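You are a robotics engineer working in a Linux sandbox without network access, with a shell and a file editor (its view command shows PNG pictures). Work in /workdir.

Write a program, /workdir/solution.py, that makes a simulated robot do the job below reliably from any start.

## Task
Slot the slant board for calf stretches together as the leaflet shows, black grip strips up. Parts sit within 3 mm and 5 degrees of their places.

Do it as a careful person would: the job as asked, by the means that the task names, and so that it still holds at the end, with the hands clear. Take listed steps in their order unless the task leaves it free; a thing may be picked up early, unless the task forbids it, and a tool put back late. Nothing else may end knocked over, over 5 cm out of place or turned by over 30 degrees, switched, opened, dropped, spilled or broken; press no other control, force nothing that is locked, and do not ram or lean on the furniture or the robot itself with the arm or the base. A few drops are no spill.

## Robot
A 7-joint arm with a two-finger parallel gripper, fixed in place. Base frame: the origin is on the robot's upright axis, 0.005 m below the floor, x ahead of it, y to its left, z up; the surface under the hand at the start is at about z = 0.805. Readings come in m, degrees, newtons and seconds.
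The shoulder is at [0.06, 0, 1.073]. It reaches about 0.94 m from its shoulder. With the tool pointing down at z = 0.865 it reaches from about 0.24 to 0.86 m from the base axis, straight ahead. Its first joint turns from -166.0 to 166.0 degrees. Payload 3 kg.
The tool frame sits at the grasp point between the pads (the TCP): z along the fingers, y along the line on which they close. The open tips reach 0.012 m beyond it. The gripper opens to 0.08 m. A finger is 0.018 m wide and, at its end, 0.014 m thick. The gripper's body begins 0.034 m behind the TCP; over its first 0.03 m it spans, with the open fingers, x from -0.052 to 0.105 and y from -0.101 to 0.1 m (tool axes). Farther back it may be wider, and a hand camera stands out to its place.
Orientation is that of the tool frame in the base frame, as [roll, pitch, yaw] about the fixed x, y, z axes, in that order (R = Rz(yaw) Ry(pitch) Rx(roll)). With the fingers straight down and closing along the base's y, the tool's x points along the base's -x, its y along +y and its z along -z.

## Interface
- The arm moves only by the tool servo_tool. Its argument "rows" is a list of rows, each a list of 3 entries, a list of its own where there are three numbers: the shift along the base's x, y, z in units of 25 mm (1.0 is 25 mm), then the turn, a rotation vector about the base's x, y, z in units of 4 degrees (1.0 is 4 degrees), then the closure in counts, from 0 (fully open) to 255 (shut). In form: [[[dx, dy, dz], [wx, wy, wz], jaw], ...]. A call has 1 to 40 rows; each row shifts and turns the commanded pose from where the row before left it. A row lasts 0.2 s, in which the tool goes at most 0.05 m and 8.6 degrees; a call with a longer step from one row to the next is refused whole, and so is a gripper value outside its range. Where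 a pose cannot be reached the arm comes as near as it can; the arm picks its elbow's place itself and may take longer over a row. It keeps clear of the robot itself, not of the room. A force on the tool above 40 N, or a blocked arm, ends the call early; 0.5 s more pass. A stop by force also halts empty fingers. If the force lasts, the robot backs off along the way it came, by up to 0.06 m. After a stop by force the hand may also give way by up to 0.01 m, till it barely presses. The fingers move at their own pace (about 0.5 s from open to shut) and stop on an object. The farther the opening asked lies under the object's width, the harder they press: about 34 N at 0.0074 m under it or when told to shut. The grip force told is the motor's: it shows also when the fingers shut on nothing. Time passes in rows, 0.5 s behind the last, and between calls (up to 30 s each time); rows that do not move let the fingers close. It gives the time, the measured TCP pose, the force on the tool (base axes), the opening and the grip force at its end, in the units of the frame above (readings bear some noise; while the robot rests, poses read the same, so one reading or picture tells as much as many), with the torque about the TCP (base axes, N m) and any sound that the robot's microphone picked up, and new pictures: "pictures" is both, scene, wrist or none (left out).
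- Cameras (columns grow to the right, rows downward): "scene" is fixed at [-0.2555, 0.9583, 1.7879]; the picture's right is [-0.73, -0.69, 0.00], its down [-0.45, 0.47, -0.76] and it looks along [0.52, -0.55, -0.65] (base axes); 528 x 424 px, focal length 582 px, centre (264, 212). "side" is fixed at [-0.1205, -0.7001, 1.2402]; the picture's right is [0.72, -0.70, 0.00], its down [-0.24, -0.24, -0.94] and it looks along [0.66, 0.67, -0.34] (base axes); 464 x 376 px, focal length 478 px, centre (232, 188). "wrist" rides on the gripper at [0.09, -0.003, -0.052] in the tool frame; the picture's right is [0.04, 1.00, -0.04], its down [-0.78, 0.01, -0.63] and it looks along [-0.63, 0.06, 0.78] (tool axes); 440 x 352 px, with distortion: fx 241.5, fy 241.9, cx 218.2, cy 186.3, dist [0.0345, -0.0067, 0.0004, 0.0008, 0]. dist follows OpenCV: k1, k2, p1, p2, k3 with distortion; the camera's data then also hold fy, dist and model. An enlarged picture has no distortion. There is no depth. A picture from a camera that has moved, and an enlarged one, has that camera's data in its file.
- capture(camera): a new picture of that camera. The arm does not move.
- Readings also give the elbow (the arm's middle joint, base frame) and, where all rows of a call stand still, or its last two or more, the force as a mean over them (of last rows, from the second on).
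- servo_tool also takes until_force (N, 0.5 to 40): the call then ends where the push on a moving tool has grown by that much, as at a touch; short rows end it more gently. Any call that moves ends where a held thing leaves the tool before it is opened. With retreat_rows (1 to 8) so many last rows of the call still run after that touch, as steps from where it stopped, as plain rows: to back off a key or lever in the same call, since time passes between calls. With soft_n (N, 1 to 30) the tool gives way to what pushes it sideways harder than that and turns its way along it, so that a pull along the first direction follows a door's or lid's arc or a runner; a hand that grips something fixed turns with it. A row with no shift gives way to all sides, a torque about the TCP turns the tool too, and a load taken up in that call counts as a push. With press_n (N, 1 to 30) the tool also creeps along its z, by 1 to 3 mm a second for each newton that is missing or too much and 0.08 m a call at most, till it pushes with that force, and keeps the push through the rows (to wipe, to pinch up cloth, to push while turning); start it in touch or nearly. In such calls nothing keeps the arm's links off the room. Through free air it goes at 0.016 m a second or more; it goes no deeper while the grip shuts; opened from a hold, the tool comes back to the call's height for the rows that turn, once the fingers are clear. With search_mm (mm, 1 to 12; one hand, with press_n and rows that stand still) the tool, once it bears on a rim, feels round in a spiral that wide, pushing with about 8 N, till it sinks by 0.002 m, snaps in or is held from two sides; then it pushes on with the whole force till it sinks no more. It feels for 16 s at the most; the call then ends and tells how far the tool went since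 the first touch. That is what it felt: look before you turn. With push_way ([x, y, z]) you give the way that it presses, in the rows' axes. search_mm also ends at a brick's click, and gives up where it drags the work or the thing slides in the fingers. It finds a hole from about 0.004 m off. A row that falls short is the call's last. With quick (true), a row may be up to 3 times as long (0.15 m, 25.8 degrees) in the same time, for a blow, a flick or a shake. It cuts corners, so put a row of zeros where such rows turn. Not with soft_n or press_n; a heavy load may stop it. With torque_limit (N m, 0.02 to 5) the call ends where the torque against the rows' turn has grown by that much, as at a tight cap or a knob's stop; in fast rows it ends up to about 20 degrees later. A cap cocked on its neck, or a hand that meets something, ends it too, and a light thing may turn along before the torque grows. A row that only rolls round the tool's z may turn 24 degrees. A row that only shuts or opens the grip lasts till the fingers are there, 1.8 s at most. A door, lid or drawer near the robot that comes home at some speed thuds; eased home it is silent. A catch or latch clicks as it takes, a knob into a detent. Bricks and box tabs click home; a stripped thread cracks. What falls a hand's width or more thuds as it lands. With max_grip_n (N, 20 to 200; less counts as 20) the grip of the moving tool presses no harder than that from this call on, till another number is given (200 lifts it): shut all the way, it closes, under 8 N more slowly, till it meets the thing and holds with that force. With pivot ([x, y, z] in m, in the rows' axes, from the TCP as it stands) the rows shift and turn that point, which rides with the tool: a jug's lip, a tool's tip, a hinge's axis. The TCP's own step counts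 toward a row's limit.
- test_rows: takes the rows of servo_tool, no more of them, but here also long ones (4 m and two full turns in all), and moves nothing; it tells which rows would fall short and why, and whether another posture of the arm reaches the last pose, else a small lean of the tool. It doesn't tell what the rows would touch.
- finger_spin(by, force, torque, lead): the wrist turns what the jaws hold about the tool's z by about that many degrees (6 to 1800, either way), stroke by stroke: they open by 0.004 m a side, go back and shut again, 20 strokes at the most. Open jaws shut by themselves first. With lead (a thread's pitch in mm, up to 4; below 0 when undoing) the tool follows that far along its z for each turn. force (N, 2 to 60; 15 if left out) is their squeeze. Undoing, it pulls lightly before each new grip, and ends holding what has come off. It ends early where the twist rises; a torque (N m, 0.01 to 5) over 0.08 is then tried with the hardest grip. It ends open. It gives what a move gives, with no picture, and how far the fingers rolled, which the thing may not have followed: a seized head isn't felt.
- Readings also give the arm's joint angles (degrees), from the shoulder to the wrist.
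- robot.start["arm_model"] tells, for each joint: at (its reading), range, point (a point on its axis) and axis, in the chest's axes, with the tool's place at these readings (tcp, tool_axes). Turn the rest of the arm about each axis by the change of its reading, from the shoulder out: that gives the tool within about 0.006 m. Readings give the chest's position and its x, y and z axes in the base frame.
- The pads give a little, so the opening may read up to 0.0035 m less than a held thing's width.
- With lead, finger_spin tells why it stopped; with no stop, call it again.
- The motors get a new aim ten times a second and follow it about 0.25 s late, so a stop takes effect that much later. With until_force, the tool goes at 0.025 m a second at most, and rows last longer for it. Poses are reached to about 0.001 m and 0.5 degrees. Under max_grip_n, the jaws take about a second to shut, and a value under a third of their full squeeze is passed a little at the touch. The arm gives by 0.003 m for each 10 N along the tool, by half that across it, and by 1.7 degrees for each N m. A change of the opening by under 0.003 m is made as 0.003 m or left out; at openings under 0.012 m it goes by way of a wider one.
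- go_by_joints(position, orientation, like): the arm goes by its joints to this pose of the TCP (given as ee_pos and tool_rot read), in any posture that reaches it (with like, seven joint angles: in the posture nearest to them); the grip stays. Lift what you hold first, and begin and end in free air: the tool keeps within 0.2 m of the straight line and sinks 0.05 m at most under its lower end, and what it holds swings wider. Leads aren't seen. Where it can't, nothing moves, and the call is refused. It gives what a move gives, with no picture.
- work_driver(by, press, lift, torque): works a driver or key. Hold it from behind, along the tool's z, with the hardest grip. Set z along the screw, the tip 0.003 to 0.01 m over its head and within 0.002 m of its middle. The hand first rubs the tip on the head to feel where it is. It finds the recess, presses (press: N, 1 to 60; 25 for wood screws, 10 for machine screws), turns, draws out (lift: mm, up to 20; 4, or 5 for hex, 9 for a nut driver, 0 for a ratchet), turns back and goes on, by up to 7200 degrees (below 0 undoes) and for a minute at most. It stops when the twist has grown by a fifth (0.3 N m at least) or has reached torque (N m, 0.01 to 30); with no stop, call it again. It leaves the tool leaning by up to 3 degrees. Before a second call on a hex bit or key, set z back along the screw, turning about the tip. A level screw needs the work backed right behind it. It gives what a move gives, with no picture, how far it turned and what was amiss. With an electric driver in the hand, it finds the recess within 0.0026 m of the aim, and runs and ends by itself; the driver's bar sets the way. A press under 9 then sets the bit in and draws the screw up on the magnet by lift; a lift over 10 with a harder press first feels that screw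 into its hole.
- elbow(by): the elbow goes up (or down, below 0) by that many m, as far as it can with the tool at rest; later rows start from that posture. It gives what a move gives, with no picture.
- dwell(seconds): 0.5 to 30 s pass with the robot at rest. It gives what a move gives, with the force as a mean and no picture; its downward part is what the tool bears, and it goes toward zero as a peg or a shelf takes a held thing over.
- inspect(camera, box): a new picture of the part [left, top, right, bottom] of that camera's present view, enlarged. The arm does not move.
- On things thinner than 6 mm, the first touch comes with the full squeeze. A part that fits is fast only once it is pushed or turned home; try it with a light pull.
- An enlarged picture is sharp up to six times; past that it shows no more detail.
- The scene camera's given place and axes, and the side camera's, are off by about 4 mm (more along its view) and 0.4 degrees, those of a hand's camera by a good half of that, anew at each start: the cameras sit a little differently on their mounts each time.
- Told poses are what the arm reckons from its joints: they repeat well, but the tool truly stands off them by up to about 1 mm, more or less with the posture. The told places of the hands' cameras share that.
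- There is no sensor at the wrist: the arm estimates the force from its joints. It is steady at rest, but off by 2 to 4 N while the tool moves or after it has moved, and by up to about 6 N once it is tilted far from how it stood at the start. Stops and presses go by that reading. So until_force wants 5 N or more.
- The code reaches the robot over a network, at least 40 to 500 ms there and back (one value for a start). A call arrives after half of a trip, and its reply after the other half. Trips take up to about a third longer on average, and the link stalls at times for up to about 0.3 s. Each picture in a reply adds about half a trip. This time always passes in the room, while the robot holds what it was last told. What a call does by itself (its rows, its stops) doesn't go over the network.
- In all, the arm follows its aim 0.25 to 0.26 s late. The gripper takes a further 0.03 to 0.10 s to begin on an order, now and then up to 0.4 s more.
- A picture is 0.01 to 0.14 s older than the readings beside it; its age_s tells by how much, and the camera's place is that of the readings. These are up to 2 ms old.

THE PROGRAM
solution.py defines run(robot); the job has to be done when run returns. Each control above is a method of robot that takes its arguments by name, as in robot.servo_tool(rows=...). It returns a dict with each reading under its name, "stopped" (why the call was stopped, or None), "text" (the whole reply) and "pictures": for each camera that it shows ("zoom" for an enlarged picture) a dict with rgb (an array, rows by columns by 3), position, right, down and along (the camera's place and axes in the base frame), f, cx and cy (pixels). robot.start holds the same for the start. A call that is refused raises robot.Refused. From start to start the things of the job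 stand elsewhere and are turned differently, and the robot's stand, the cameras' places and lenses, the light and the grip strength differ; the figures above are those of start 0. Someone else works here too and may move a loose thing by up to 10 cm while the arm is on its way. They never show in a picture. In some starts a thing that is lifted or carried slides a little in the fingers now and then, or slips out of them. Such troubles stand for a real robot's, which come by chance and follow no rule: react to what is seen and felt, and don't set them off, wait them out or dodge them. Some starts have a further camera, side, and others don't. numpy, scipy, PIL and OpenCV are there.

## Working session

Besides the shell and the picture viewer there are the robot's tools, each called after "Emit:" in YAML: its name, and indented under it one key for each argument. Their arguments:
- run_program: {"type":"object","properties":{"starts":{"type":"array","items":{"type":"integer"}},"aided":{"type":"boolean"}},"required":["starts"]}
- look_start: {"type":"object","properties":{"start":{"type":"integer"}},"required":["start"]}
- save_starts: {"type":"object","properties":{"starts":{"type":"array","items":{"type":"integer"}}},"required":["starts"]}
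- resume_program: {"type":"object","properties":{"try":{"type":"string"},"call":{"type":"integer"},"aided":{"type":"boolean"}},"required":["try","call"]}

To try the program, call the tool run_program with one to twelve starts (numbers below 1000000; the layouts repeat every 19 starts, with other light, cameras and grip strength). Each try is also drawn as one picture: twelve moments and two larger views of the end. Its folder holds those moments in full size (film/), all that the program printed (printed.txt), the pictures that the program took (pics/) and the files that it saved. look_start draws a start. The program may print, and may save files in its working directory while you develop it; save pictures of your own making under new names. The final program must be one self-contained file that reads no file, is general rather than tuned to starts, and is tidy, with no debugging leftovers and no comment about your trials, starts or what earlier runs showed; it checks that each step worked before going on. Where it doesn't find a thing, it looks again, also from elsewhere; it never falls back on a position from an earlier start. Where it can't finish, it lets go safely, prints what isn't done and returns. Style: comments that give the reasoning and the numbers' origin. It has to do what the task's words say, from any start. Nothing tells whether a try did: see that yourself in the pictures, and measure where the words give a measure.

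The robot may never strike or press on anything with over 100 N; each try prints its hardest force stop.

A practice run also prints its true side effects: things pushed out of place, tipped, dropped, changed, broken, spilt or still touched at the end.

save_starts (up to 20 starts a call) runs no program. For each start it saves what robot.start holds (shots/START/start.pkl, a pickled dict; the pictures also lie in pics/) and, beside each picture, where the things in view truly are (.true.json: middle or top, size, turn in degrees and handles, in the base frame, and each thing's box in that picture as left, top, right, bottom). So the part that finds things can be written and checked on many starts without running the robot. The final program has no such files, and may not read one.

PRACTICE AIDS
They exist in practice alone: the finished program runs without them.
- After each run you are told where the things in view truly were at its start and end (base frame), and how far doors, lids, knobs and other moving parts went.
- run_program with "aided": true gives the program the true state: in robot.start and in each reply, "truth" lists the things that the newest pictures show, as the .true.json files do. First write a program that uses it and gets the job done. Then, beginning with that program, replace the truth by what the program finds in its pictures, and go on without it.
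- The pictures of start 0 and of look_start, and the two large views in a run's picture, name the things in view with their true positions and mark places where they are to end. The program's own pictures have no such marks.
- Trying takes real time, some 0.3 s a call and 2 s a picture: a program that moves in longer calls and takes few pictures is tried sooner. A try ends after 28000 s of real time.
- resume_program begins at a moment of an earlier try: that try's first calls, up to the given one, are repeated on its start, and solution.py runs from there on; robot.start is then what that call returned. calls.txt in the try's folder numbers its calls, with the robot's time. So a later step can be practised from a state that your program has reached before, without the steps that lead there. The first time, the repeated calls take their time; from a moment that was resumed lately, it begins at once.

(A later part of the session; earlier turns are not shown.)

```bash
cd /workdir && wc -l src/*.py dev/hooks.py && cat src/10_geom.py src/20_parts.py
```

```text
    80 src/10_geom.py
   291 src/20_parts.py
   349 src/30_vision.py
   227 src/35_find.py
   213 src/40_arm.py
   175 src/45_plan.py
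   356 src/50_scene.py
   164 src/55_planner.py
   341 src/60_job.py
    71 dev/hooks.py
  2267 total
import collections
import functools
import itertools

import cv2
import numpy as np
from scipy.spatial import ConvexHull
from scipy.spatial.transform import Rotation

# --------------------------------------------------------------------------------------
# Poses: 4 x 4 matrices. The whole program reckons in millimetres and degrees.
# --------------------------------------------------------------------------------------

X, Y, Z = np.eye(3)
inv = np.linalg.inv
norm = np.linalg.norm


def pose(axes=np.eye(3), place=(0, 0, 0)):
    result = np.eye(4)
    result[:3, :3], result[:3, 3] = axes, place
    return result


def shift(x=0.0, y=0.0, z=0.0):
    return pose(place=(x, y, z))


def turn(vector):
    """Rotation by a rotation vector."""
    return pose(cv2.Rodrigues(np.radians(np.asarray(vector, float)))[0])


def twist(six):
    """Pose from a shift and a rotation vector."""
    return shift(*six[:3]) @ turn(six[3:])


def twists(sixes):
    frames = np.tile(np.eye(4), (len(sixes), 1, 1))
    frames[:, :3, :3] = Rotation.from_rotvec(sixes[:, 3:], degrees=True).as_matrix()
    frames[:, :3, 3] = sixes[:, :3]
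    return frames


def untwist(frame):
    return np.r_[frame[:3, 3], Rotation.from_matrix(frame[:3, :3]).as_rotvec(degrees=True)]


def carry(frame, points):
    """Points given in a frame, in that frame's parent."""
    return np.asarray(points, float) @ frame[:3, :3].T + frame[:3, 3]


def unit(vectors):
    return vectors / np.maximum(norm(vectors, axis=-1, keepdims=True), 1e-9)


def dot(a, b):
    return (a * b).sum(-1)


def bearing(vector):
    return np.degrees(np.arctan2(vector[1], vector[0]))


def wrap(angle):
    return (angle + 180) % 360 - 180


def apart(a, b):
    """Distance and angle between two poses."""
    six = untwist(inv(a) @ b)
    return norm(six[:3]), norm(six[3:])


def lean(frame):
    """Angle between a frame's z and the upright."""
    return np.degrees(np.arccos(np.clip(frame[2, 2], -1, 1)))


# --------------------------------------------------------------------------------------
# The kit. Sizes are nominal (measured in calibrated pictures); all parts share one scale,
# which is measured on the plate. In a part's frame x is its length, y the way that the
# jaws close on it, and z up.
# --------------------------------------------------------------------------------------

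PLATE = (145.0, 85.0, 20.0)     # half length, half width, thickness
BOARD = 6.0                     # half thickness of ribs and wedges
CUT = 6.5                       # half width of every slot and notch
TAB = 12.0                      # depth of a rib's tab
GAUGE = 55.0                    # notches and holes lie this far from a part's middle
BEVEL = 0.4                     # radius of the parts' edges
# Rib: place of its slot on the plate, half length of the tab, height, depth of notches.
RIBS = {"tall rib": (85.0, 36.0, 85.0, 42.5), "low rib": (-50.0, 22.0, 46.0, 23.0)}
WEDGE_HALF, WEDGE_LOW, SLOPE = 130.0, 33.7, 20.0
WEDGE_NOTCHES = ((-50.0, 23.0), (85.0, 43.0))       # place and height
PEGS = (16.0, 56.0, 106.0, 156.0, 206.0, 256.0)     # along the slope, from its low end
PEG_RADIUS, PEG_LENGTH, HOLE_RADIUS = 3.95, 12.0, 4.7
BARS = {"heel bar": (80.0, 13.0, 34.0), "slat": (80.0, 18.0, 16.0)}   # like PLATE
STRIP = (44.0, 11.0)            # half length and half width of a slat's grip strip
FELT = 8.0                      # thickness of the felt boards that parts are laid out on


def on_slope(along):
    """Frame on a wedge's sloping edge: x uphill, z along the pegs."""
    return shift(-WEDGE_HALF, 0, WEDGE_LOW) @ turn(-SLOPE * Y) @ shift(along)


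def slope_height(x):
    return WEDGE_LOW + (x + WEDGE_HALF) * np.tan(np.radians(SLOPE))


def rectangle(u0, u1, v0, v1):
    return [(u0, v0), (u1, v0), (u1, v1), (u0, v1)]


def box(xs, ys, zs):
    return np.array(list(itertools.product(xs, ys, zs)), float)


def hull(corners):
    """Planes (outward normal, offset) that bound a convex solid."""
    return np.unique(ConvexHull(corners).equations.round(6), axis=0)


def crossings(points, ways, planes, skin=0.0):
    """Where lines enter and leave a convex solid. Those that miss it leave before they enter."""
    outside = points @ planes[:, :3].T + planes[:, 3] + skin
    rate = ways @ planes[:, :3].T
    rate[abs(rate) < 1e-9] = 1e-9
    crossing = -outside / rate
    return np.where(rate < 0, crossing, -np.inf).max(-1), np.where(rate > 0, crossing, np.inf).min(-1)


def passage(points, way, solids):
    """Where lines first enter and last leave the solids; far out of bounds if they don't."""
    enter, leave = np.swapaxes([crossings(points, way, planes) for planes in solids], 0, 1)
    return np.where(enter < leave, enter, 1e3).min(0), np.where(enter < leave, leave, -1e3).max(0)


def hidden(points, eye, solids, skin=0.35):
    """Which points have one of the convex solids between them and the eye.

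    The solids are shrunk by a skin, so that they don't hide their own near side."""
    result = np.zeros(len(points), bool)
    for planes in solids:
        enter, leave = crossings(points, eye - points, planes, skin)
        result |= enter.clip(0) < leave.clip(max=1)
    return result


def depth_in(points, solids):
    """How deep each point lies in the solids (below 0: at least that far outside)."""
    return np.max([-(points @ p[:, :3].T + p[:, 3]).max(-1) for p in solids], axis=0)


# Kinds of edge. Any straight line in the room passes for a lengthwise edge; a part is told
# by its short and round ones. Creases (between two faces that both show) may be faint.
LONG, SHORT, ROUND, CREASE = range(4)
WALNUT, PALE, TEAL, BLACK = range(4)


class Shape:
    """What a camera can see of a part: points on its edges and on its coloured faces."""

    SPACING = 2.5

    def __init__(self):
        # An edge point is a row: place, tangent, the normals of its two faces, the way to
        # its darker side if that is known, the signed radius if it is a peg's outline, and
        # its kind.
        self.edges = np.zeros((0, 17))
        self.patches = np.zeros((0, 6))     # place and normal
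        self.colours = np.zeros(0, int)
        self.solids, self.pegs, self.lines = [], [], []
        self.corners = np.zeros((0, 3))

    def line(self, start, end, face_a, face_b, dark=0 * Z, radius=0.0):
        start, end = np.array(start, float), np.array(end, float)
        length = norm(end - start)
        # Corners blur into the next edge, so the points keep 1.5 mm from them.
        along = np.linspace(1.5, length - 1.5, max(int(length / self.SPACING), 3))
        kind = ROUND if radius else LONG if abs(end - start)[0] > 30 else SHORT
        if length > 40:
            self.lines.append((start, end, np.add(face_a, face_b)))
        rest = np.r_[unit(end - start), face_a, face_b, dark, radius, kind]
        points = start + along[:, None] * unit(end - start)
        self.edges = np.r_[self.edges, np.c_[points, np.tile(rest, (len(along), 1))]]

    def outline(self, profile, half):
        """Edges of a board cut to an anticlockwise profile in x and z."""
        points = np.array([(x, 0, z) for x, z in profile], float)
        ends = np.roll(points, -1, axis=0)
        normals = np.cross(unit(ends - points), -Y)
        for i, (point, end) in enumerate(zip(points, ends)):
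            self.line(point - half * Y, point + half * Y, normals[i], normals[i - 1])
            for side in (-Y, Y):
                self.line(point + half * side, end + half * side, normals[i], side)

    def block(self, profile, half):
        corners = np.array([(x, y, z) for x, z in profile for y in (-half, half)], float)
        self.solids.append(hull(corners))
        self.corners = np.r_[self.corners, corners]

    def dark_rectangle(self, x, half_x, half_y):
        corners = [(u, v, 0) for u, v in rectangle(x - half_x, x + half_x, -half_y, half_y)]
        for start, end in zip(corners, corners[1:] + corners[:1]):
            self.line(start, end, Z, Z, np.cross(Z, unit(np.subtract(end, start))))

    def hole(self, x, z, face):
        angles = np.arange(20) * np.pi / 10
        out = np.c_[np.cos(angles), np.sin(angles), 0 * angles]
        rim = np.c_[(x, 0, z) + HOLE_RADIUS * out, np.cross(Z, out),
                    np.tile(np.r_[face, face], (20, 1)), -out,
                    np.tile([0, ROUND], (20, 1))]
        self.edges = np.r_[self.edges, rim]

    def paint(self, colour, normal, points):
        rows = np.c_[points, np.tile(normal, (len(points), 1))]
        self.patches = np.r_[self.patches, rows]
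        self.colours = np.r_[self.colours, [colour] * len(points)]

    def edges_from(self, eye):
        """The edge points that show from the eye, their tangents, dark sides and kinds."""
        points, tangents, face_a, face_b, dark, radius, kind = np.split(
            self.edges, (3, 6, 9, 12, 15, 16), axis=1)
        sight = unit(eye - points)
        across = unit(np.cross(tangents, sight))
        facing_a, facing_b, ridge = dot(face_a, sight), dot(face_b, sight), face_a + face_b
        rim = facing_a * facing_b < 0
        crease = ~rim & (dot(face_a, face_b) < 0.9)
        outward = across * np.sign(dot(across, ridge))[:, None]
        points = points + across * radius
        # A crease next to a face seen edge-on can't be told from that face's outline.
        shows = rim | (radius[:, 0] != 0) | (np.minimum(facing_a, facing_b) > 0.22)
        shows &= abs(dot(tangents, sight)) < 0.93
        shows[shows] = ~hidden(points[shows], eye, self.solids)
        points = points + BEVEL * (rim[:, None] * (outward - ridge)
                                   - 0.3 * crease[:, None] * ridge)
        kind = np.where(crease, CREASE, kind[:, 0])
        return points[shows], tangents[shows], dark[shows], kind[shows]


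def plate_shape():
    """Origin in the middle of the top; x leads away from the teal stripe."""
    length, width, thickness = PLATE
    shape = Shape()
    shape.outline(rectangle(-length, length, -thickness, 0), width)
    shape.block(rectangle(-length, length, -thickness, 0), width)
    # Its foot melts into its shadow; of the long top edges every third point is enough.
    shape.edges = shape.edges[shape.edges[:, 2] > -thickness][::3]
    for x, tab, _, _ in RIBS.values():
        shape.dark_rectangle(x, CUT, tab + 0.5)
    shape.line((-134.3, -width, 0), (-134.3, width, 0), Z, Z)
    shape.paint(TEAL, Z, box([-139.5], np.linspace(-75, 75, 12), [0]))
    shape.paint(WALNUT, Z, box([-120, -80, -20, 45, 110, 135], [-75, 0, 75], [0]))
    return shape


def rib_shape(name):
    """Origin in the middle of the shoulders, which come to rest on the plate."""
    _, tab, top, depth = RIBS[name]
    end, inner, outer, floor = 77.0, GAUGE - CUT, GAUGE + CUT, top - depth
    half = [(tab, -TAB), (tab, 0), (end, 0), (end, top), (outer, top), (outer, floor),
            (inner, floor), (inner, top)]
    shape = Shape()
    shape.outline(half + [(-x, z) for x, z in half[::-1]], BOARD)
    for limits in ((-end, end, 0, floor), (-inner, inner, 0, top), (outer, end, 0, top),
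                   (-end, -outer, 0, top), (-tab, tab, -TAB, floor)):
        shape.block(rectangle(*limits), BOARD)
    xs = [-70, -40, -20, 0, 20, 40, 70]
    shape.paint(WALNUT, Z, box(xs, [0], [top]))
    for side in (-1, 1):
        shape.paint(WALNUT, side * Y, box(xs, [side * BOARD], [10, top - 8]))
    return shape


def wedge_shape():
    """Origin in the middle of the foot; x leads to the high end."""
    end = WEDGE_HALF
    (low_x, low_z), (high_x, high_z) = WEDGE_NOTCHES
    profile = [(-end, 0)]
    for x, z in WEDGE_NOTCHES:
        profile += [(x - CUT, 0), (x - CUT, z), (x + CUT, z), (x + CUT, 0)]
    shape = Shape()
    shape.outline(profile + [(end, 0), (end, slope_height(end)), (-end, WEDGE_LOW)], BOARD)
    for x0, x1, z in ((-end, low_x - CUT, 0), (low_x + CUT, high_x - CUT, 0),
                      (high_x + CUT, end, 0), (-end, 0, low_z), (0, end, high_z)):
        shape.block([(x0, z), (x1, z), (x1, slope_height(x1)), (x0, slope_height(x0))], BOARD)
    for along in PEGS:
        # The last 2 mm of a peg are tapered.
        foot, neck, tip = carry(on_slope(along), box([0], [0], [0, 10, PEG_LENGTH]))
        shape.corners = np.r_[shape.corners, [tip]]
        sides = [-PEG_RADIUS, PEG_RADIUS]
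        shape.pegs.append(hull(carry(on_slope(along), box(sides, sides, [0, PEG_LENGTH]))))
        for side in (-1, 1):
            shape.line(foot, neck, 0 * Z, 0 * Z, radius=side * PEG_RADIUS)
    xs = np.array([-120, -95, -70, -25, 5, 35, 60, 105, 122])
    shape.paint(PALE, on_slope(0)[:3, 2], np.c_[xs, 0 * xs, slope_height(xs)])
    for side in (-1, 1):
        for zs in (0 * xs + 10, slope_height(xs) - 10):
            shape.paint(PALE, side * Y, np.c_[xs, 0 * xs + side * BOARD, zs])
    return shape


def bar_shape(name):
    """Origin in the middle of the top."""
    length, width, height = BARS[name]
    shape = Shape()
    shape.outline(rectangle(-length, length, -height, 0), width)
    shape.block(rectangle(-length, length, -height, 0), width)
    for x in (-GAUGE, GAUGE):
        shape.hole(x, 0, Z)
        shape.hole(x, -height, -Z)
    colour = PALE if name == "slat" else TEAL
    xs, ys = [-72, -40, -20, 0, 20, 40, 72], [-width / 2, width / 2]
    if name == "slat":
        shape.dark_rectangle(0, *STRIP)
        shape.paint(BLACK, Z, box([-36, -18, 0, 18, 36], [-5, 5], [0]))
        shape.paint(PALE, Z, box([-72, -64, 64, 72], ys, [0]))
        shape.paint(PALE, Z, box([-30, 0, 30], [-14.5, 14.5], [0]))
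    else:
        shape.paint(colour, Z, box(xs, ys, [0]))
    shape.paint(colour, -Z, box(xs, ys, [-height]))
    for side in (-1, 1):
        shape.paint(colour, side * Y, box(xs, [side * width], [-height / 2]))
    return shape


SHAPES = {"plate": plate_shape(), "wedge": wedge_shape(),
          **{name: rib_shape(name) for name in RIBS},
          **{name: bar_shape(name) for name in BARS}}

# The hand, in the tool's frame. A finger is 14.5 thick over its last 18 mm, then it flares.
TIP, FINGER, FINGER_HALF_WIDTH, FULLY_OPEN = 12.0, 14.5, 9.0, 80.0
FINGERTIP = box([-FINGER_HALF_WIDTH, FINGER_HALF_WIDTH], [0], [TIP])
# The camera on its stalk, with the 6 mm by which it may sit off on its bracket.
CAMERA_BLOCK = np.r_[box([64, 120], [-26, 26], [-87, -37]), box([28], [0], [-92])]


def hand_blocks(opening):
    """Corners of the convex blocks that make up body, wrist, the box on the hand's back and
    the fingers."""
    blocks = [np.r_[box([-21, 21], [-102, 102], [-34]), box([-32, 32], [-103, 103], [-85, -105])],
              box([-55, 55], [-55, 55], [-260, -105]), box([-54, -20], [-46, 46], [-70, -41])]
    for side in (-1, 1):
        pad, xs = opening / 2, [-FINGER_HALF_WIDTH, FINGER_HALF_WIDTH]
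        tip_ys = [side * pad, side * (pad + FINGER)]
        blocks.append(box(xs, tip_ys, [TIP - 19, TIP]))
        blocks.append(np.r_[box(xs, tip_ys, [TIP - 19]),
                            box([-11, 11], [side * (pad + 10), side * (pad + 27)], [-36, -24])])
    return blocks


def skin_points(corners, spacing):
    """Points all over a convex block."""
    points = []
    for triangle in corners[ConvexHull(corners).simplices]:
        steps = np.linspace(0, 1, int(norm(triangle - np.roll(triangle, 1, 0), axis=1).max() / spacing) + 2)
        shares = box(steps, steps, [0])[:, :2]
        points.append(triangle[0] + shares[shares.sum(1) < 1.001] @ (triangle[1:] - triangle[0]))
    points = np.concatenate(points)
    return np.r_[corners, points[np.unique(points // spacing, axis=0, return_index=True)[1]]]


@functools.lru_cache(maxsize=None)
def hand_points(opening):
    """Points all over the hand and its camera; close together on the fingers."""
    return np.concatenate([skin_points(block, np.interp(block[:, 2].max(), (-105, -40, -7), (20, 8, 4.5)))
                           for block in hand_blocks(opening) + [CAMERA_BLOCK]])
```

```bash
cd /workdir && cat src/30_vision.py
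```

```text
# --------------------------------------------------------------------------------------
# Seeing: a coarse search by edges and colours, then a fit of the model's edges.
# --------------------------------------------------------------------------------------

class Part:
    """A part of the kit. Its pose is in the base frame or, while held, in the tool's."""

    def __init__(self, name, frame, scale, held=False):
        self.name, self.pose, self.scale, self.held = name, frame, scale, held
        self.shape = SHAPES[name]
        self.score = 0.0
        self.place = None           # its pose on the plate, once that is settled
        self.set_aside = False      # whether the robot has put it where it lies

    def at(self, frame, held=False):
        return Part(self.name, frame, self.scale, held)

    def stretched(self, tool=None):
        """The pose with the scale in it: from nominal sizes to the base frame."""
        frame = tool @ self.pose if self.held else self.pose
        return frame @ np.diag([self.scale] * 3 + [1])

    def solids(self, tool=None, pegs=False):
        back = inv(self.stretched(tool)) * self.scale
        return [planes @ back for planes in self.shape.solids + pegs * self.shape.pegs]

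    def outline(self, count=60):
        return carry(self.stretched(), np.r_[thinned(self.shape.edges, count)[:, :3], self.shape.corners])

    def corners(self, tool=None):
        return carry(self.stretched(tool), self.shape.corners)

    def middle(self):
        corners = self.shape.corners
        return carry(self.stretched(), (corners.min(0) + corners.max(0)) / 2)


def joined(parts):
    """The parts as one, in the frame of the first."""
    whole = parts[0].at(parts[0].pose)
    whole.shape = shape = Shape()
    for part in parts:
        frame, rows = inv(whole.stretched()) @ part.stretched(), part.shape.edges
        vectors = (rows[:, 3:15].reshape(-1, 3) @ frame[:3, :3].T).reshape(-1, 12)
        shape.edges = np.r_[shape.edges, np.c_[carry(frame, rows[:, :3]), vectors, rows[:, 15:]]]
        shape.solids += [planes @ inv(frame) for planes in part.shape.solids]
    return whole


def ramp(values, zero, one):
    return np.clip((values - zero) / (one - zero), 0, 1)


def thinned(rows, count):
    return rows[np.linspace(0, len(rows) - 1, count).round().astype(int)]


def sample(image, pixels, how=cv2.INTER_LINEAR):
    """The image at an array of (column, row), of any shape."""
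    flat = pixels.reshape(len(pixels), -1, 2).astype(np.float32)
    values = cv2.remap(image, flat, None, how, borderMode=cv2.BORDER_REPLICATE)
    return values.reshape(pixels.shape[:-1] + image.shape[2:])


class Camera:
    """A camera's lens, how it sits off its told pose, and the mean grey of its pictures."""

    def __init__(self, name="wrist", picture=None):
        self.name = name
        self.lens = picture and {key: value for key, value in picture.items() if key != "rgb"}
        self.size = picture and np.array(picture["rgb"].shape[1::-1])
        self.error = np.eye(4)
        self.grey = 128.0

    def crop(self, points):
        """The box of pixels that frames the points, given in the camera's frame."""
        lens, size = self.lens, self.size
        ratio = np.clip(points[:, :2] / np.maximum(points[:, 2:], 1), -1.3, 1.3)
        bulge = 1 + lens.get("dist", [0])[0] * dot(ratio, ratio)[:, None]
        pixels = ratio * bulge * lens["f"] + (lens["cx"], lens["cy"])
        low, high = np.clip([pixels.min(0) - 8, pixels.max(0) + 8], 0, size)
        half = size * np.clip(((high - low) / size).max(), 0.2, 1) / 2
        middle = np.clip((low + high) / 2, half, size - half)
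        return [int(value) for value in (*(middle - half), *(middle + half))]


def camera_pose(picture):
    axes = np.c_[picture["right"], picture["down"], picture["along"]]
    return pose(Rotation.from_matrix(axes).as_matrix(), 1000 * np.array(picture["position"]))


class View:
    """An enlarged (so undistorted) picture, with the hand's state when it was taken."""

    DIRECTIONS = 8
    # Brightness and two colour differences. Colour counts more, as shadows have none.
    OPPONENT = np.array([[1 / 3, 1 / 3, 1 / 3], [0.9, -0.9, 0], [0.4, 0.4, -0.8]], np.float32)

    def __init__(self, picture, camera, tool, robot_blocks, distance=470.0):
        self.camera, self.tool, self.distance = camera, tool, distance
        self.told = camera_pose(picture)
        self.focal = picture["f"]
        self.centre = np.array([picture["cx"], picture["cy"]]) - 0.5
        self.rgb = cv2.GaussianBlur(np.asarray(picture["rgb"], np.float32), (0, 0), 0.6)
        self.size = np.array(self.rgb.shape[1::-1])
        self.hand = [hull(block) for block in robot_blocks]
        self.maps, self.segments = {}, None

    @property
    def pose(self):
        return self.told @ self.camera.error

    @property
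    def eye(self):
        return self.pose[:3, 3]

    def project(self, points):
        local = carry(inv(self.pose), points)
        return local[..., :2] / np.maximum(local[..., 2:], 1) * self.focal + self.centre

    def rays(self, pixels):
        flat = (pixels - self.centre) / self.focal
        return unit(np.concatenate([flat, 1 + 0 * flat[..., :1]], -1) @ self.pose[:3, :3].T)

    def meet(self, rays, height):
        return self.eye + rays * (height - self.eye[2]) / rays[..., 2:]

    def frames(self, pixels, margin=3):
        return ((pixels > margin) & (pixels < self.size - 1 - margin)).all(-1)

    def shows(self, points, others=()):
        """Which points are in the picture, behind neither the hand nor the other parts."""
        result = self.frames(self.project(points))
        result[result] = ~hidden(points[result], self.eye, self.hand, skin=-2.5)
        solids = [planes for other in others for planes in other.solids(self.tool)]
        result[result] = ~hidden(points[result], self.eye, solids, skin=-0.3)
        return result

    def edge_points(self, part, others=()):
        """Shape.edges_from for this picture; the points are still in the part's frame."""
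        frame = part.stretched(self.tool)
        rows = part.shape.edges_from(carry(inv(frame), self.eye))
        shows = self.shows(carry(frame, rows[0]), [o for o in others if o is not part])
        return [row[shows] for row in rows]

    def colours(self, rgb):
        """How well pixels go with each of the kit's four colours, from 0 to 1.

        The bounds are wide, for the light, the camera and the wood all vary."""
        red, green, blue = np.moveaxis(np.log(rgb + 8), -1, 0)
        bright = (red + green + blue) / 3 - np.log(self.camera.grey)
        walnut = ramp(red - green, 0.06, 0.16) * ramp(bright, 0.1, -0.2)
        pale = ramp(bright, -0.6, -0.25) * ramp(red - blue, 0.02, 0.17)
        teal = ramp(green - red, 0.05, 0.25) * ramp(abs(green - blue), 0.45, 0.25)
        black = ramp(bright, -0.05, -0.35) * ramp(abs(red - blue), 0.7, 0.45)
        return np.array([walnut * ramp(red - blue, 0.25, 0.42), pale, teal, black])

    def look_up(self, x, y, layers, cell):
        """Read coarse maps of the picture, whose pixels are `cell` mm wide at its subject,
        along the rays (x, y, 1). The first layers tell how near an edge of each direction
        is, the next ones the colours. Also returns where the picture is clear."""
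        shrink = max(round(cell * self.focal / self.distance), 1)
        if shrink not in self.maps:
            rgb = cv2.resize(self.rgb, None, fx=1 / shrink, fy=1 / shrink, interpolation=cv2.INTER_AREA)
            tone = np.log(rgb + 15) @ self.OPPONENT.T
            by_x, by_y = cv2.Sobel(tone, -1, 1, 0) / 4, cv2.Sobel(tone, -1, 0, 1) / 4
            cosine, sine = dot(by_x, by_x) - dot(by_y, by_y), 2 * dot(by_x, by_y)
            power = np.hypot(cosine, sine)
            # Wood grain gives steps of up to 10 %, which count half.
            strength, normal = power / (power + 0.1 ** 2), np.arctan2(sine, cosine) / 2
            edges = [strength * np.sin(normal - k * np.pi / self.DIRECTIONS) ** 8
                     for k in range(self.DIRECTIONS)]
            edges = [cv2.GaussianBlur(cv2.dilate(edge, None), (0, 0), 0.8) for edge in edges]
            clear = np.pad(np.ones(np.subtract(power.shape, 2), np.uint8), 1)
            self.maps[shrink] = np.r_[edges, self.colours(rgb)].astype(np.float32) * clear, clear
        maps, clear = self.maps[shrink]
        column, row = (np.clip((ray * self.focal + centre + 0.5) / shrink, 0, size - 1).astype(np.int32)
                       for ray, centre, size in zip((x, y), self.centre.tolist(), clear.shape[::-1]))
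        index = row * clear.shape[1] + column
        return maps.take(index + layers * clear.size), clear.take(index)

    def direction(self, x, y):
        """The layer for edges that run along (x, y)."""
        return np.rint(np.arctan2(y, x) * (self.DIRECTIONS / np.pi)).astype(np.int32) % self.DIRECTIONS


def likeness(part, frames, views):
    """How well the views go with the part in each of many poses, roughly, from 0 to 1."""
    if len(frames) > 5000:
        return np.concatenate([likeness(part, some, views) for some in np.array_split(frames, 2)])
    # The plate is sought before its size is known, so on coarser maps.
    shape, cell = part.shape, 4.0 if part.name == "plate" else 2.0
    rows = np.concatenate([thinned(shape.edges[shape.edges[:, -1] == kind], 28)
                           for kind in (LONG, SHORT)]).astype(np.float32)
    points, tangents, face_a, face_b = np.split(rows[:, :12], 4, axis=1)
    patches, normals = np.split(shape.patches.astype(np.float32), 2, axis=1)
    # Half a view with nothing in it is counted in, so that more views make a pose likelier.
    total, seen = np.zeros(len(frames)), 0.5
    for view in views if len(frames) else ():
        local = (inv(view.pose) @ (view.tool if part.held else np.eye(4)) @ frames).astype(np.float32)
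        axes, places = local[:, :3, :3], local[:, :3, 3:] / np.float32(part.scale)
        eyes = -(axes * places).sum(1)

        def turned(vectors):
            return (axes.reshape(-1, 3) @ vectors.T).reshape(len(frames), 3, -1)

        def rays(points):
            x, y, z = np.moveaxis(turned(points) + places, 1, 0)
            return x / np.maximum(z, 1), y / np.maximum(z, 1)

        x, y = rays(points)
        along = turned(tangents)
        layers = view.direction(along[:, 0] - x * along[:, 2], along[:, 1] - y * along[:, 2])
        near, clear = view.look_up(x, y, layers, cell)
        shows = clear & ((eyes @ face_a.T > dot(points, face_a)) | (eyes @ face_b.T > dot(points, face_b)))
        sums, counts = (values.reshape(len(frames), 2, -1).sum(2) for values in (near * shows, shows))
        score, share = np.sqrt((sums / (counts + 1)).prod(1)), clear.mean(1) ** 2
        agree, clear = view.look_up(*rays(patches), View.DIRECTIONS + shape.colours, cell)
        shows = clear & (eyes @ normals.T - dot(patches, normals) > 0.25 * view.distance)
        for colour in set(shape.colours):
            some = shows & (shape.colours == colour)
            score *= ((agree * some).sum(1) + 1) / (some.sum(1) + 1)
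        total, seen = total + share * score, seen + share
    return total / seen


class Match:
    """Edges of the picture that lie within `reach` pixels of a part's edge points."""

    def __init__(self, view, part, others, reach_mm, least_reach=2.0):
        self.view, self.part = view, part
        points, tangents, dark, self.kinds = view.edge_points(part, others)
        self.points = points
        if not len(points):
            return
        frame = part.stretched(view.tool)
        places = carry(frame, points)
        pixels = view.project(places)
        along = unit(view.project(carry(frame, points + 0.1 * tangents)) - pixels)
        self.normals = normals = along[:, ::-1] * (1, -1)
        darker = np.sign(dot(view.project(carry(frame, points + 0.1 * dark)) - pixels, normals))
        self.per_mm = view.focal / norm(places - view.eye, axis=1)
        reach = np.clip(reach_mm * self.per_mm, least_reach, 40)[:, None]
        self.reach = reach[:, 0]
        steps = np.arange(-np.ceil(reach.max()) - 1, np.ceil(reach.max()) + 1.1, 0.5)
        # Three parallel cuts across each edge point, averaged against the grain.
        cuts = (pixels[:, None, None] + steps[:, None, None] * normals[:, None, None]
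                + np.array([[-1.5], [0], [1.5]]) * along[:, None, None])
        profile = sample(view.rgb, cuts, cv2.INTER_CUBIC).mean(2) @ View.OPPONENT.T
        change = profile[:, 2:] - profile[:, :-2]
        size = norm(change, axis=2)
        before, here, after = size[:, :-2], size[:, 1:-1], size[:, 2:]
        contrast = here / (profile[:, 2:-2, 0] + 40)
        peak = (here >= before) & (here > after) & (abs(steps[2:-2]) <= reach)
        peak &= change[:, 1:-1, 0] * darker[:, None] <= 0
        merit = peak * contrast ** 0.7 * np.exp(-(steps[2:-2] / reach) ** 2)
        best = np.arange(len(points)), merit.argmax(1)
        curve = np.minimum(before[best] - 2 * here[best] + after[best], -1e-6)
        self.offsets = steps[2:-2][best[1]] + np.clip(
            0.25 * (before[best] - after[best]) / curve, -0.5, 0.5)
        self.pixels = pixels + self.offsets[:, None] * normals
        # Below 1 % a pixel an edge is lost in the camera's grain.
        self.weights = peak[best] * ramp(contrast[best], 0.008, 0.05)

    def errors(self):
        """Distances to the matched edges in pixels, and how they change with the part's
        pose, the camera's pose and the scale."""
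        view, part = self.view, self.part
        to_camera = inv(view.pose) @ part.stretched(view.tool)
        local = carry(to_camera, self.points)
        ratio = local[:, :2] / local[:, 2:]
        errors = dot(ratio * view.focal + view.centre - self.pixels, self.normals)
        slope = np.c_[self.normals, -dot(ratio, self.normals)] * view.focal / local[:, 2:]
        own = slope @ to_camera[:3, :3] / part.scale
        by_part = np.c_[own, np.radians(np.cross(self.points * part.scale, own))]
        by_camera = -np.c_[slope, np.radians(np.cross(local, slope))]
        return errors, by_part, by_camera, dot(own, self.points)


def fit(parts, views, slack, others=(), reaches=(4, 2.5, 1.5, 1, 0.6), camera_slack=None,
        scale_slack=1e-6):
    """Move the parts until their edges lie on those in the pictures.

    slack says how far each part may be from its pose, along and about its own axes. With
    camera_slack, the camera of the last view is corrected too; with scale_slack, the scale."""
    count, camera = len(parts), views[-1].camera
    firsts = [part.pose for part in parts]
    first_error, first_scale = camera.error, parts[0].scale
    stiffness = 1 / np.r_[np.broadcast_to(slack, (count, 6)).ravel(),
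                          camera_slack or [1e-4] * 6, scale_slack] ** 2
    everything = list(parts) + [other for other in others if other not in parts]
    for reach in reaches:
        matches = [(k, Match(view, part, everything, reach))
                   for k, part in enumerate(parts) for view in views]
        for _ in range(4):
            gone = [untwist(inv(first) @ part.pose) for first, part in zip(firsts, parts)]
            gone += [untwist(inv(first_error) @ camera.error), [parts[0].scale - first_scale]]
            curvature, gradient = np.diag(stiffness), stiffness * np.concatenate(gone)
            for k, match in matches:
                if len(match.points):
                    errors, by_part, by_camera, by_scale = match.errors()
                    slopes = np.c_[by_part, by_camera * (match.view.camera is camera), by_scale]
                    # Cauchy weights: a point that has caught a foreign edge counts little.
                    weights = match.weights / (1 + (4 * errors / match.reach) ** 2)
                    # However sharp the picture, the model is no better than some 0.3 mm,
                    # and some ten neighbouring points share their error.
                    weights = 0.1 * weights / (0.5 ** 2 + (0.3 * match.per_mm) ** 2)
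                    columns = np.r_[6 * k:6 * k + 6, 6 * count:6 * count + 7]
                    curvature[np.ix_(columns, columns)] += slopes.T * weights @ slopes
                    gradient[columns] += slopes.T @ (weights * errors)
            step = -np.linalg.solve(curvature, gradient)
            for k, part in enumerate(parts):
                part.pose = part.pose @ twist(step[6 * k:6 * k + 6])
                part.scale += step[-1]
            if camera_slack:
                camera.error = camera.error @ twist(step[-7:-1])


def judge(part, views, others=()):
    """How well the pictures bear out the part's pose, from 0 to 1: by the shares of each
    kind of edge point that have an edge within 0.5 mm (or a pixel)."""
    hits = {LONG: [], SHORT: [], ROUND: []}
    for view in views:
        match = Match(view, part, others, 2, least_reach=3.5)
        if len(match.points):
            near = abs(match.offsets) < np.maximum(0.5 * match.per_mm, 0.8)
            for kind in hits:
                hits[kind] += list((near * ramp(match.weights, 0, 0.5))[match.kinds == kind])
    # A handful of points could match anything, so each kind starts with a few misses.
    shares = [sum(some) / (len(some) + 3) for some in hits.values() if len(some) > 5]
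    return np.prod(shares) ** (1 / len(shares)) if shares else 0.0


def clash(part, others):
    """Whether the part takes up the same room as one of the others."""
    for other in others:
        for a, b in ((part, other), (other, part)):
            points, normals = np.split(a.shape.patches, 2, axis=1)
            if (depth_in(carry(a.stretched(), points - 4 * normals), b.solids()) > -2).mean() > 0.1:
                return True
    return False



def lies_over(part, other):
    """Whether some of the part is straight above the other, by more than a graze."""
    enter, _ = passage(part.outline(200), -Z, other.solids())
    return part is not other and ((enter > -3) & (enter < 300)).sum() > 10
```

```bash
cd /workdir && cat src/50_scene.py
```

```text
# --------------------------------------------------------------------------------------
# What is known of the work place, and the looks that keep it up to date.
# --------------------------------------------------------------------------------------

class Scene:
    def __init__(self, arm):
        self.arm = arm
        self.plate = self.held = self.desk = None
        self.steps, self.built, self.loose, self.cameras = [], [], [], []
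        self.leads = []     # where parts were that are not there any more
        # Each search is made from a little elsewhere than the one before.
        self.offsets = itertools.cycle(np.array([(0, 0, 0), (55, 60, 0), (-40, -50, 0)]))
        # A first guess, good to about 15 mm: the desk is 270 mm below the shoulder.
        self.table, self.scale = arm.shoulder[2] - 270, 1.0

    def others(self, part=None):
        parts = [self.plate, self.held] + self.built + self.loose
        return [other for other in parts if other is not None and other is not part]

    def to_come(self):
        """The parts that are not built in yet, as they will sit."""
        parts = []
        for name, place in self.steps[len(self.built):]:
            parts.append(Part(name, self.plate.pose @ place, self.scale))
            parts[-1].place = place
        return parts

    def lacks(self, part):
        """How many parts like this one are not accounted for."""
        return (sum(name == part.name for name, _ in self.steps)
                - sum(other.name == part.name for other in self.others()))

    def forget(self, part):
        self.loose.remove(part)
        self.leads.append(part.middle())

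    def skyline(self):
        """A height above all parts. The finished board is at most 175 mm high."""
        return 20 + max([self.table + 175] + [part.corners()[:, 2].max() for part in self.others(self.held)])

    def crossing(self, goal):
        """The height at which the hand, and what it holds, get to a pose above all parts."""
        arm, hang = self.arm, 0
        for polar in np.linspace(arm.polar(arm.aim), arm.polar(goal), 5):
            tool = arm.from_polar(polar)
            points = np.r_[carry(tool, hand_points(FULLY_OPEN)),
                           self.held.corners(tool) if self.held else np.zeros((0, 3))]
            hang = max(hang, tool[2, 3] - points[:, 2].min())
        return self.skyline() + hang

    def go(self, goal):
        self.arm.travel(goal, self.crossing(goal))

    def hover(self, goal):
        self.go(self.arm.drawn_in(shift(z=max(self.crossing(goal) - goal[2, 3], 0)) @ goal))

    def pictures_of(self, points, distance):
        """Look down at each point in turn, from the nearer end of the list. The camera
        zigzags, for views from along one line can't tell an edge from a stripe on the desk."""
        arm, views = self.arm, []
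        if norm(points[0] - arm.pose[:3, 3]) > norm(points[-1] - arm.pose[:3, 3]):
            points = points[::-1]
        for point, pitch in zip(points, itertools.cycle((12, 28))):
            self.go(arm.viewpoint(point, distance, bearing(point - arm.shoulder), pitch))
            views.append(arm.look(point + box([-220, 220], [-220, 220], [0])))
        return views

    def fixed_views(self, points):
        return [self.arm.look(points, camera) for camera in self.cameras]

    def facing(self, frame):
        """Tool axes, fingers down, with the camera on the robot's side along the frame's x."""
        way = frame[:3, 0] * np.sign(frame[:3, 0] @ (frame[:3, 3] - self.arm.shoulder))
        return tool_axes(bearing(way))

    # ---- the plate and the cameras -------------------------------------------------

    def find_plate(self):
        """Scan an arc in front of the robot; failing that, wider and farther ones."""
        arm = self.arm
        for reach, azimuths in ((500, range(-20, 81, 20)), (430, range(-90, 121, 21)),
                                (650, range(-90, 121, 15))):
            views = self.pictures_of([carry(shift(*arm.shoulder[:2]) @ turn(azimuth * Z),
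                                            [reach, 0, self.table]) for azimuth in azimuths], 520)
            arm.camera.grey = np.median([view.rgb.mean() for view in views])
            plates = []
            for scale in (0.96, 1.04):
                plate = Part("plate", np.eye(4), scale)
                plates += find(plate, at_rest(plate, [Z], views, self.table - FELT), views, [])
            dbg('plates', [(round(p.score, 2), p.pose[:3, 3].round(), p.scale) for p in plates])
            if plates:
                self.plate = max(plates, key=lambda plate: plate.score)
                return
        raise Trouble("the base plate is nowhere to be seen")

    def calibrate(self):
        """Views of the plate from all round give its pose, the kit's scale and the error in
        the camera's told pose; a touch ties the camera's height to the fingertips."""
        arm, plate = self.arm, self.plate
        plate.pose = shift(*plate.pose[:3, 3]) @ turn(bearing(plate.pose[:3, 0]) * Z)
        azimuth = bearing(plate.pose[:3, 3] - arm.shoulder)
        arm.camera.error, views = np.eye(4), []
        for x, distance, hand, pitch in ((0, 400, 0, 30), (0, 330, -80, 10), (-70, 190, 0, 15),
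                                         (70, 190, 0, 15), (0, 330, 0, -10), (0, 260, 90, 15),
                                         (0, 330, 170, 0)):
            goal = arm.viewpoint(carry(plate.pose, x * X), distance, azimuth + hand, pitch)
            arm.travel(goal, self.table + 205 if distance > 200 else 0)
            views.append(arm.look(plate.corners()))
            if len(views) == 1:
                fixed = [arm.look(plate.corners(), Camera(name, picture))
                         for name, picture in arm.robot.start["pictures"].items() if name != "wrist"]
        slack = [10, 10, 15, 0.05, 0.05, 3]
        fit([plate], views, slack, reaches=(12, 8, 8, 5, 3, 2, 1, 0.6), scale_slack=0.05,
            camera_slack=[2.5, 2.5, 5, 0.3, 0.3, 0.3])
        dbg('plate', [round(judge(plate, [v]), 2) for v in views], untwist(plate.pose), plate.scale * 100, untwist(arm.camera.error))
        if min(judge(plate, [view]) for view in (views[0], views[-1])) < 0.3:
            raise Trouble("the base plate has moved while it was measured")
        touch = shift(*carry(plate.pose, [15, 0, TIP])) @ self.facing(plate.pose @ turn(90 * Z))
        arm.jaw = arm.counts(0)
        self.go(shift(z=15) @ touch)
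        met = arm.move(shift(z=-8) @ touch, 10, until_force=6)
        arm.nudge(-2 * Z)
        late = touch[2, 3] - arm.pose[2, 3]
        dbg('touch', late, arm.force)
        arm.nudge(40 * Z, 100)
        arm.jaw = arm.counts(FULLY_OPEN)
        if not met:
            raise Trouble("the base plate is not where it was seen")
        arm.camera.error = shift(*(late * arm.mount[2, :3])) @ arm.camera.error
        fit([plate], views, slack, reaches=(1.5, 1, 0.6), scale_slack=0.05,
            camera_slack=[2, 1e-2, 1e-2, 0.3, 0.3, 0.3])
        dbg('plate', judge(plate, views), untwist(plate.pose), plate.scale * 100, untwist(arm.camera.error))
        self.scale = plate.scale
        self.table = plate.pose[2, 3] - PLATE[2] * plate.scale
        self.cameras = [view.camera for view in fixed if self.line_up(view)]

    def line_up(self, view):
        """Correct a fixed camera by its view of the plate; it is told some 10 mm off there."""
        plate, camera = self.plate, view.camera
        camera.grey = 1.1 * view.rgb.mean()
        moves = box(range(-45, 46, 3), range(-45, 46, 3), [0]) @ view.pose[:3, :3].T
        seen = best(plate, np.array([shift(*move) @ plate.pose for move in moves]), [view], 1)[0]
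        told, true = unit(carry(inv(view.pose), [seen[:3, 3], plate.pose[:3, 3]]))
        camera.error = turn(np.degrees(np.cross(told, true)))
        fit([plate], [view], 1e-4, reaches=(6, 4, 2.5, 1.5, 1), camera_slack=[4, 4, 15, 0.4, 0.4, 0.4])
        dbg('camera', camera.name, judge(plate, [view]), untwist(camera.error), view.id)
        return judge(plate, [view]) > SEEN

    # ---- the loose parts -----------------------------------------------------------

    def survey(self):
        """Pictures of the desk on both sides of the plate and behind it."""
        desk = shift(*self.plate.pose[:2, 3], self.table + 30) @ self.facing(
            self.plate.pose @ turn(90 * Z)) @ DOWN
        spots = [(30, -700), (30, -580), (30, -460), (30, -340), (20, -220), (190, -90), (190, 0),
                 (190, 90), (0, 220), (0, 340), (0, 460), (0, 580)]
        views = self.pictures_of(carry(desk, [(x, y, 0) for x, y in spots] + next(self.offsets)), 470)
        self.desk = Desk(views, self.plate, self.table)
        return views

    def bare_desk(self):
        if self.desk.stale and not self.held:
            self.survey()
        return self.desk

    def pictures_round(self, spot):
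        along = 75 * unit(np.cross(Z, spot - self.arm.shoulder))
        spot = np.r_[spot[:2], self.table + 30] + next(self.offsets) / 2
        return self.pictures_of([spot - along, spot - along, spot + along, spot + along], 420)

    def search(self):
        """Look for the missing parts where they were last, then all over the desk."""
        while self.leads:
            self.take_stock(self.pictures_round(self.leads.pop()))
        for _ in range(2):
            if any(map(self.lacks, self.to_come())):
                self.take_stock(self.survey())

    def take_stock(self, views):
        """Drop the loose parts that the views show to be gone, and add those that they show."""
        self.loose = [part for part in self.loose if self.refresh(part, views)]
        # The most distinctive parts come first, for what is known can't be mistaken for another.
        models = [Part(name, np.eye(4), self.scale) for name in ("tall rib", "heel bar", "low rib", "slat", "wedge")]
        for part in filter(self.lacks, models):
            rough = at_rest(part, [Z], views, self.table)
            for guess in find(part, rough, views, self.others(), self.lacks(part)):
                dbg('found', guess.name, True, guess.score, guess.middle(), bearing(guess.pose[:3, 0]), lean(guess.pose), views[0].id)
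                if guess.score > CLEAR or self.bears_out(guess):
                    self.loose.append(guess)
        # Any pose at all is slow to search and turns up look-alikes, so each gets a close look.
        for part in filter(self.lacks, models):
            rough = np.r_[at_rest(part, stances(part.name), views, self.table),
                          leaning(part, views, self.table, self.others())]
            for guess in filter(self.lacks, find(part, rough, views, self.others(), self.lacks(part) + 2)):
                dbg('found', guess.name, False, guess.score, guess.middle(), guess.pose[2, :3], views[0].id)
                if self.bears_out(guess):
                    self.loose.append(guess)
                if guess.name == "heel bar" and lean(guess.pose) > 90:
                    # It is the same either way up.
                    guess.pose = guess.pose @ shift(z=-BARS["heel bar"][2] * self.scale) @ turn(180 * X)

    def bears_out(self, guess):
        views = self.close_views(guess.middle(), 0, guess.corners())
        fit([guess], views, 5, self.others())
        dbg('close look', guess.name, judge(guess, views, self.others()), views[0].id)
        return judge(guess, views, self.others()) > SEEN

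    def refresh(self, part, views):
        """Correct a loose part's pose if it is in plain view. False if it is plainly gone."""
        others, top = self.others(part), part.outline()
        top = top[top[:, 2] > top[:, 2].mean()]
        views = [view for view in views if view.shows(top, others).mean() > 0.7]
        if len(views) < 2:
            return True
        seen = part.at(part.pose)
        fit([seen], views, 2, others)
        score = judge(seen, views, others)
        dbg('refresh', part.name, score, untwist(inv(part.pose) @ seen.pose))
        if score > SEEN:
            part.pose = seen.pose
        return score > GONE

    def close_views(self, point, hand, frame_points):
        """Two views of a point from 110 mm apart, with the hand turned about as given."""
        arm, views = self.arm, []
        goal = arm.viewpoint(point, max(self.skyline() + 70 - point[2], 240),
                             bearing(point - arm.shoulder) + np.clip(hand, -100, 185), 15)
        for side in (-1, 1):
            self.go(arm.leant_in(goal @ shift(y=55 * side), point))
            views.append(arm.look(frame_points))
        return views

    def track(self, part, views, slack=5):
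        """Make a loose part's pose exact; if it isn't there any more, it counts as missing.
        Only where the slack isn't enough may the pose change freely."""
        before = part.pose
        for leeway, reach in ((slack, 3), (5, 8)):
            part.pose = before
            fit([part], views, leeway, self.others(part), (reach, 4, 2.5, 1.5, 1, 0.6))
            part.score = judge(part, views, self.others(part))
            if part.score > CLEAR:
                break
        dbg('track', part.name, part.score, untwist(inv(before) @ part.pose), [v.id for v in views])
        if part.score < SEEN:
            self.forget(part)
            raise Trouble(f"the {part.name} is not where it was seen")

    # ---- the held part and the build -----------------------------------------------

    def measure_hold(self, roll=0.0, cameras=()):
        """Measure how the part sits in the fingers; it may have slid or turned between them.

        The hand's camera sees one half of it; fixed cameras add the other."""
        arm, held = self.arm, self.held
        others = self.others(held)
        views = [arm.look(held.corners(arm.pose), camera) for camera in (None, *cameras)]
        across = abs(held.pose[1, :3]) > 0.7
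        # Flat faces lie flat on the pads. A wedge that is held by its edges can rock.
        rock = 7 if held.name == "wedge" and not across[1] else 0.15 + abs(roll) / 5

        def fitted(frame, slide, swing):
            seen = held.at(frame, held=True)
            # Across the jaws it can't move, but the hand stands up to 1 mm off its told pose.
            fit([seen], views, np.r_[np.where(across, 1, slide), np.where(across, swing, rock)],
                others, (5, 3, 2, 1, 0.6))
            seen.score = judge(seen, views, others)
            return seen

        seen = fitted(held.pose, 1.5, 0.8)
        dbg('hold', seen.score, [round(judge(seen, [v], others), 2) for v in views], untwist(inv(held.pose) @ seen.pose), [v.id for v in views])
        if seen.score < SURE and self.cameras and not cameras:
            self.measure_hold(roll, self.cameras)
            return
        if seen.score < SURE:
            # Most slips are small, but a part that is held by one end may swing right down.
            dice = np.random.default_rng(0)
            slips = dice.normal(size=(40000, 6)) * dice.uniform(0, 1.5, (40000, 1))
            slips *= (7, 0, 10, rock, 20, rock)
            slips[::4, 4] = dice.uniform(-110, 110, 10000)
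            scores, least = likeness(held, twists(slips) @ held.pose, views), max(seen.score + 0.08, GONE)
            scores /= 1 + norm(slips, axis=1) / 100
            for count in range(150):
                if seen.score > SURE and count > 15:
                    break
                slip = slips[scores.argmax()]
                scores[norm(slips - slip, axis=1) < 4] = 0
                slid = fitted(twist(slip) @ held.pose, 5, 5)
                if slid.score > max(seen.score, least):
                    seen = slid
                    dbg('SLID', slid.score, untwist(slid.pose @ inv(held.pose)))
        held.pose = seen.pose

    def carriers(self, name):
        below = RIBS if name == "wedge" else ["wedge"] if name in BARS else []
        return [part for part in self.built if part.name in below]

    def seat(self, name, place):
        """Where a part has to go, by the parts that carry it: they have play in their slots."""
        goal, carriers = self.plate.pose @ place, self.carriers(name)
        if not carriers:
            return goal
        ideal, actual = carry(goal, mates(name, self.scale)), []
        for point in ideal:
            carrier = max(carriers, key=lambda part: depth_in(point, part.solids()))
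            actual.append(carry(carrier.pose @ inv(self.plate.pose @ carrier.place), point))
        swing = wrap(bearing(actual[1] - actual[0]) - bearing(ideal[1] - ideal[0]))
        return shift(*np.mean(actual, 0)) @ turn(swing * Z) @ shift(*-ideal.mean(0)) @ goal

    def measure_build(self, views, parts):
        """Update the pose of the build as a whole, then those of the given parts in it."""
        whole = joined([self.plate] + self.built)
        others = [other for other in self.others(self.plate) if other not in self.built]
        fit([whole], views, [5, 5, 1, 0.02, 0.02, 2], others, (7, 4, 2.5, 1.5, 1, 0.6))
        dbg('build', judge(whole, views, others), untwist(inv(self.plate.pose) @ whole.pose), [v.id for v in views])
        if judge(whole, views, others) < GONE:
            self.find_build(whole)
            raise Trouble("the base plate has moved")
        self.move_build(whole.pose)
        for part in parts:
            seen = part.at(part.pose)
            fit([seen], views, [1, 1, 0.7, 0.5, 0.3, 1], self.others(part), reaches=(2, 1.2, 0.8, 0.6))
            part.score = judge(seen, views, self.others(part))
            if part.score > SEEN:
                part.pose = seen.pose
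            dbg('  ', part.name, part.score, untwist(inv(self.plate.pose @ part.place) @ seen.pose))

    def is_home(self, part):
        """Whether measure_build saw the part on its seat. The limits leave 1 mm and 2 degrees
        of the task's tolerance for the play of the parts below."""
        error = untwist(inv(self.seat(part.name, part.place)) @ part.pose)
        return part.score > SEEN and abs(error[:3]).max() < 2 and norm(error[3:]) < 3

    def move_build(self, plate_pose):
        step = plate_pose @ inv(self.plate.pose)
        for part in [self.plate] + self.built:
            part.pose = step @ part.pose

    def find_build(self, whole):
        """Find the plate, with all that is on it, after it has been pushed across the desk."""
        plate, others = self.plate, [self.held] if self.held else []
        views = self.pictures_round(plate.middle())
        rough = np.concatenate([resting_poses(plate, view, self.table) for view in views])
        rough = best(plate, rough[norm(middles_of(plate, rough) - plate.middle(), axis=1) < 200], views, 2000)
        # First in line is where it was, for the alarm may have been false.
        rough, most = np.r_[[plate.pose], rough], GONE
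        for _ in range(12):
            if len(rough):
                whole.pose = rough[0]
                rough = rough[norm(rough[:, :3, 3] - whole.pose[:3, 3], axis=1) > 8]
                fit([whole], views, [8, 8, 1, 0.02, 0.02, 3], others, (10, 7, 4, 2.5, 1.5, 1))
                dbg('found build', judge(whole, views, others), untwist(inv(plate.pose) @ whole.pose))
                if judge(whole, views, others) > most:
                    most = judge(whole, views, others)
                    self.move_build(whole.pose)
```

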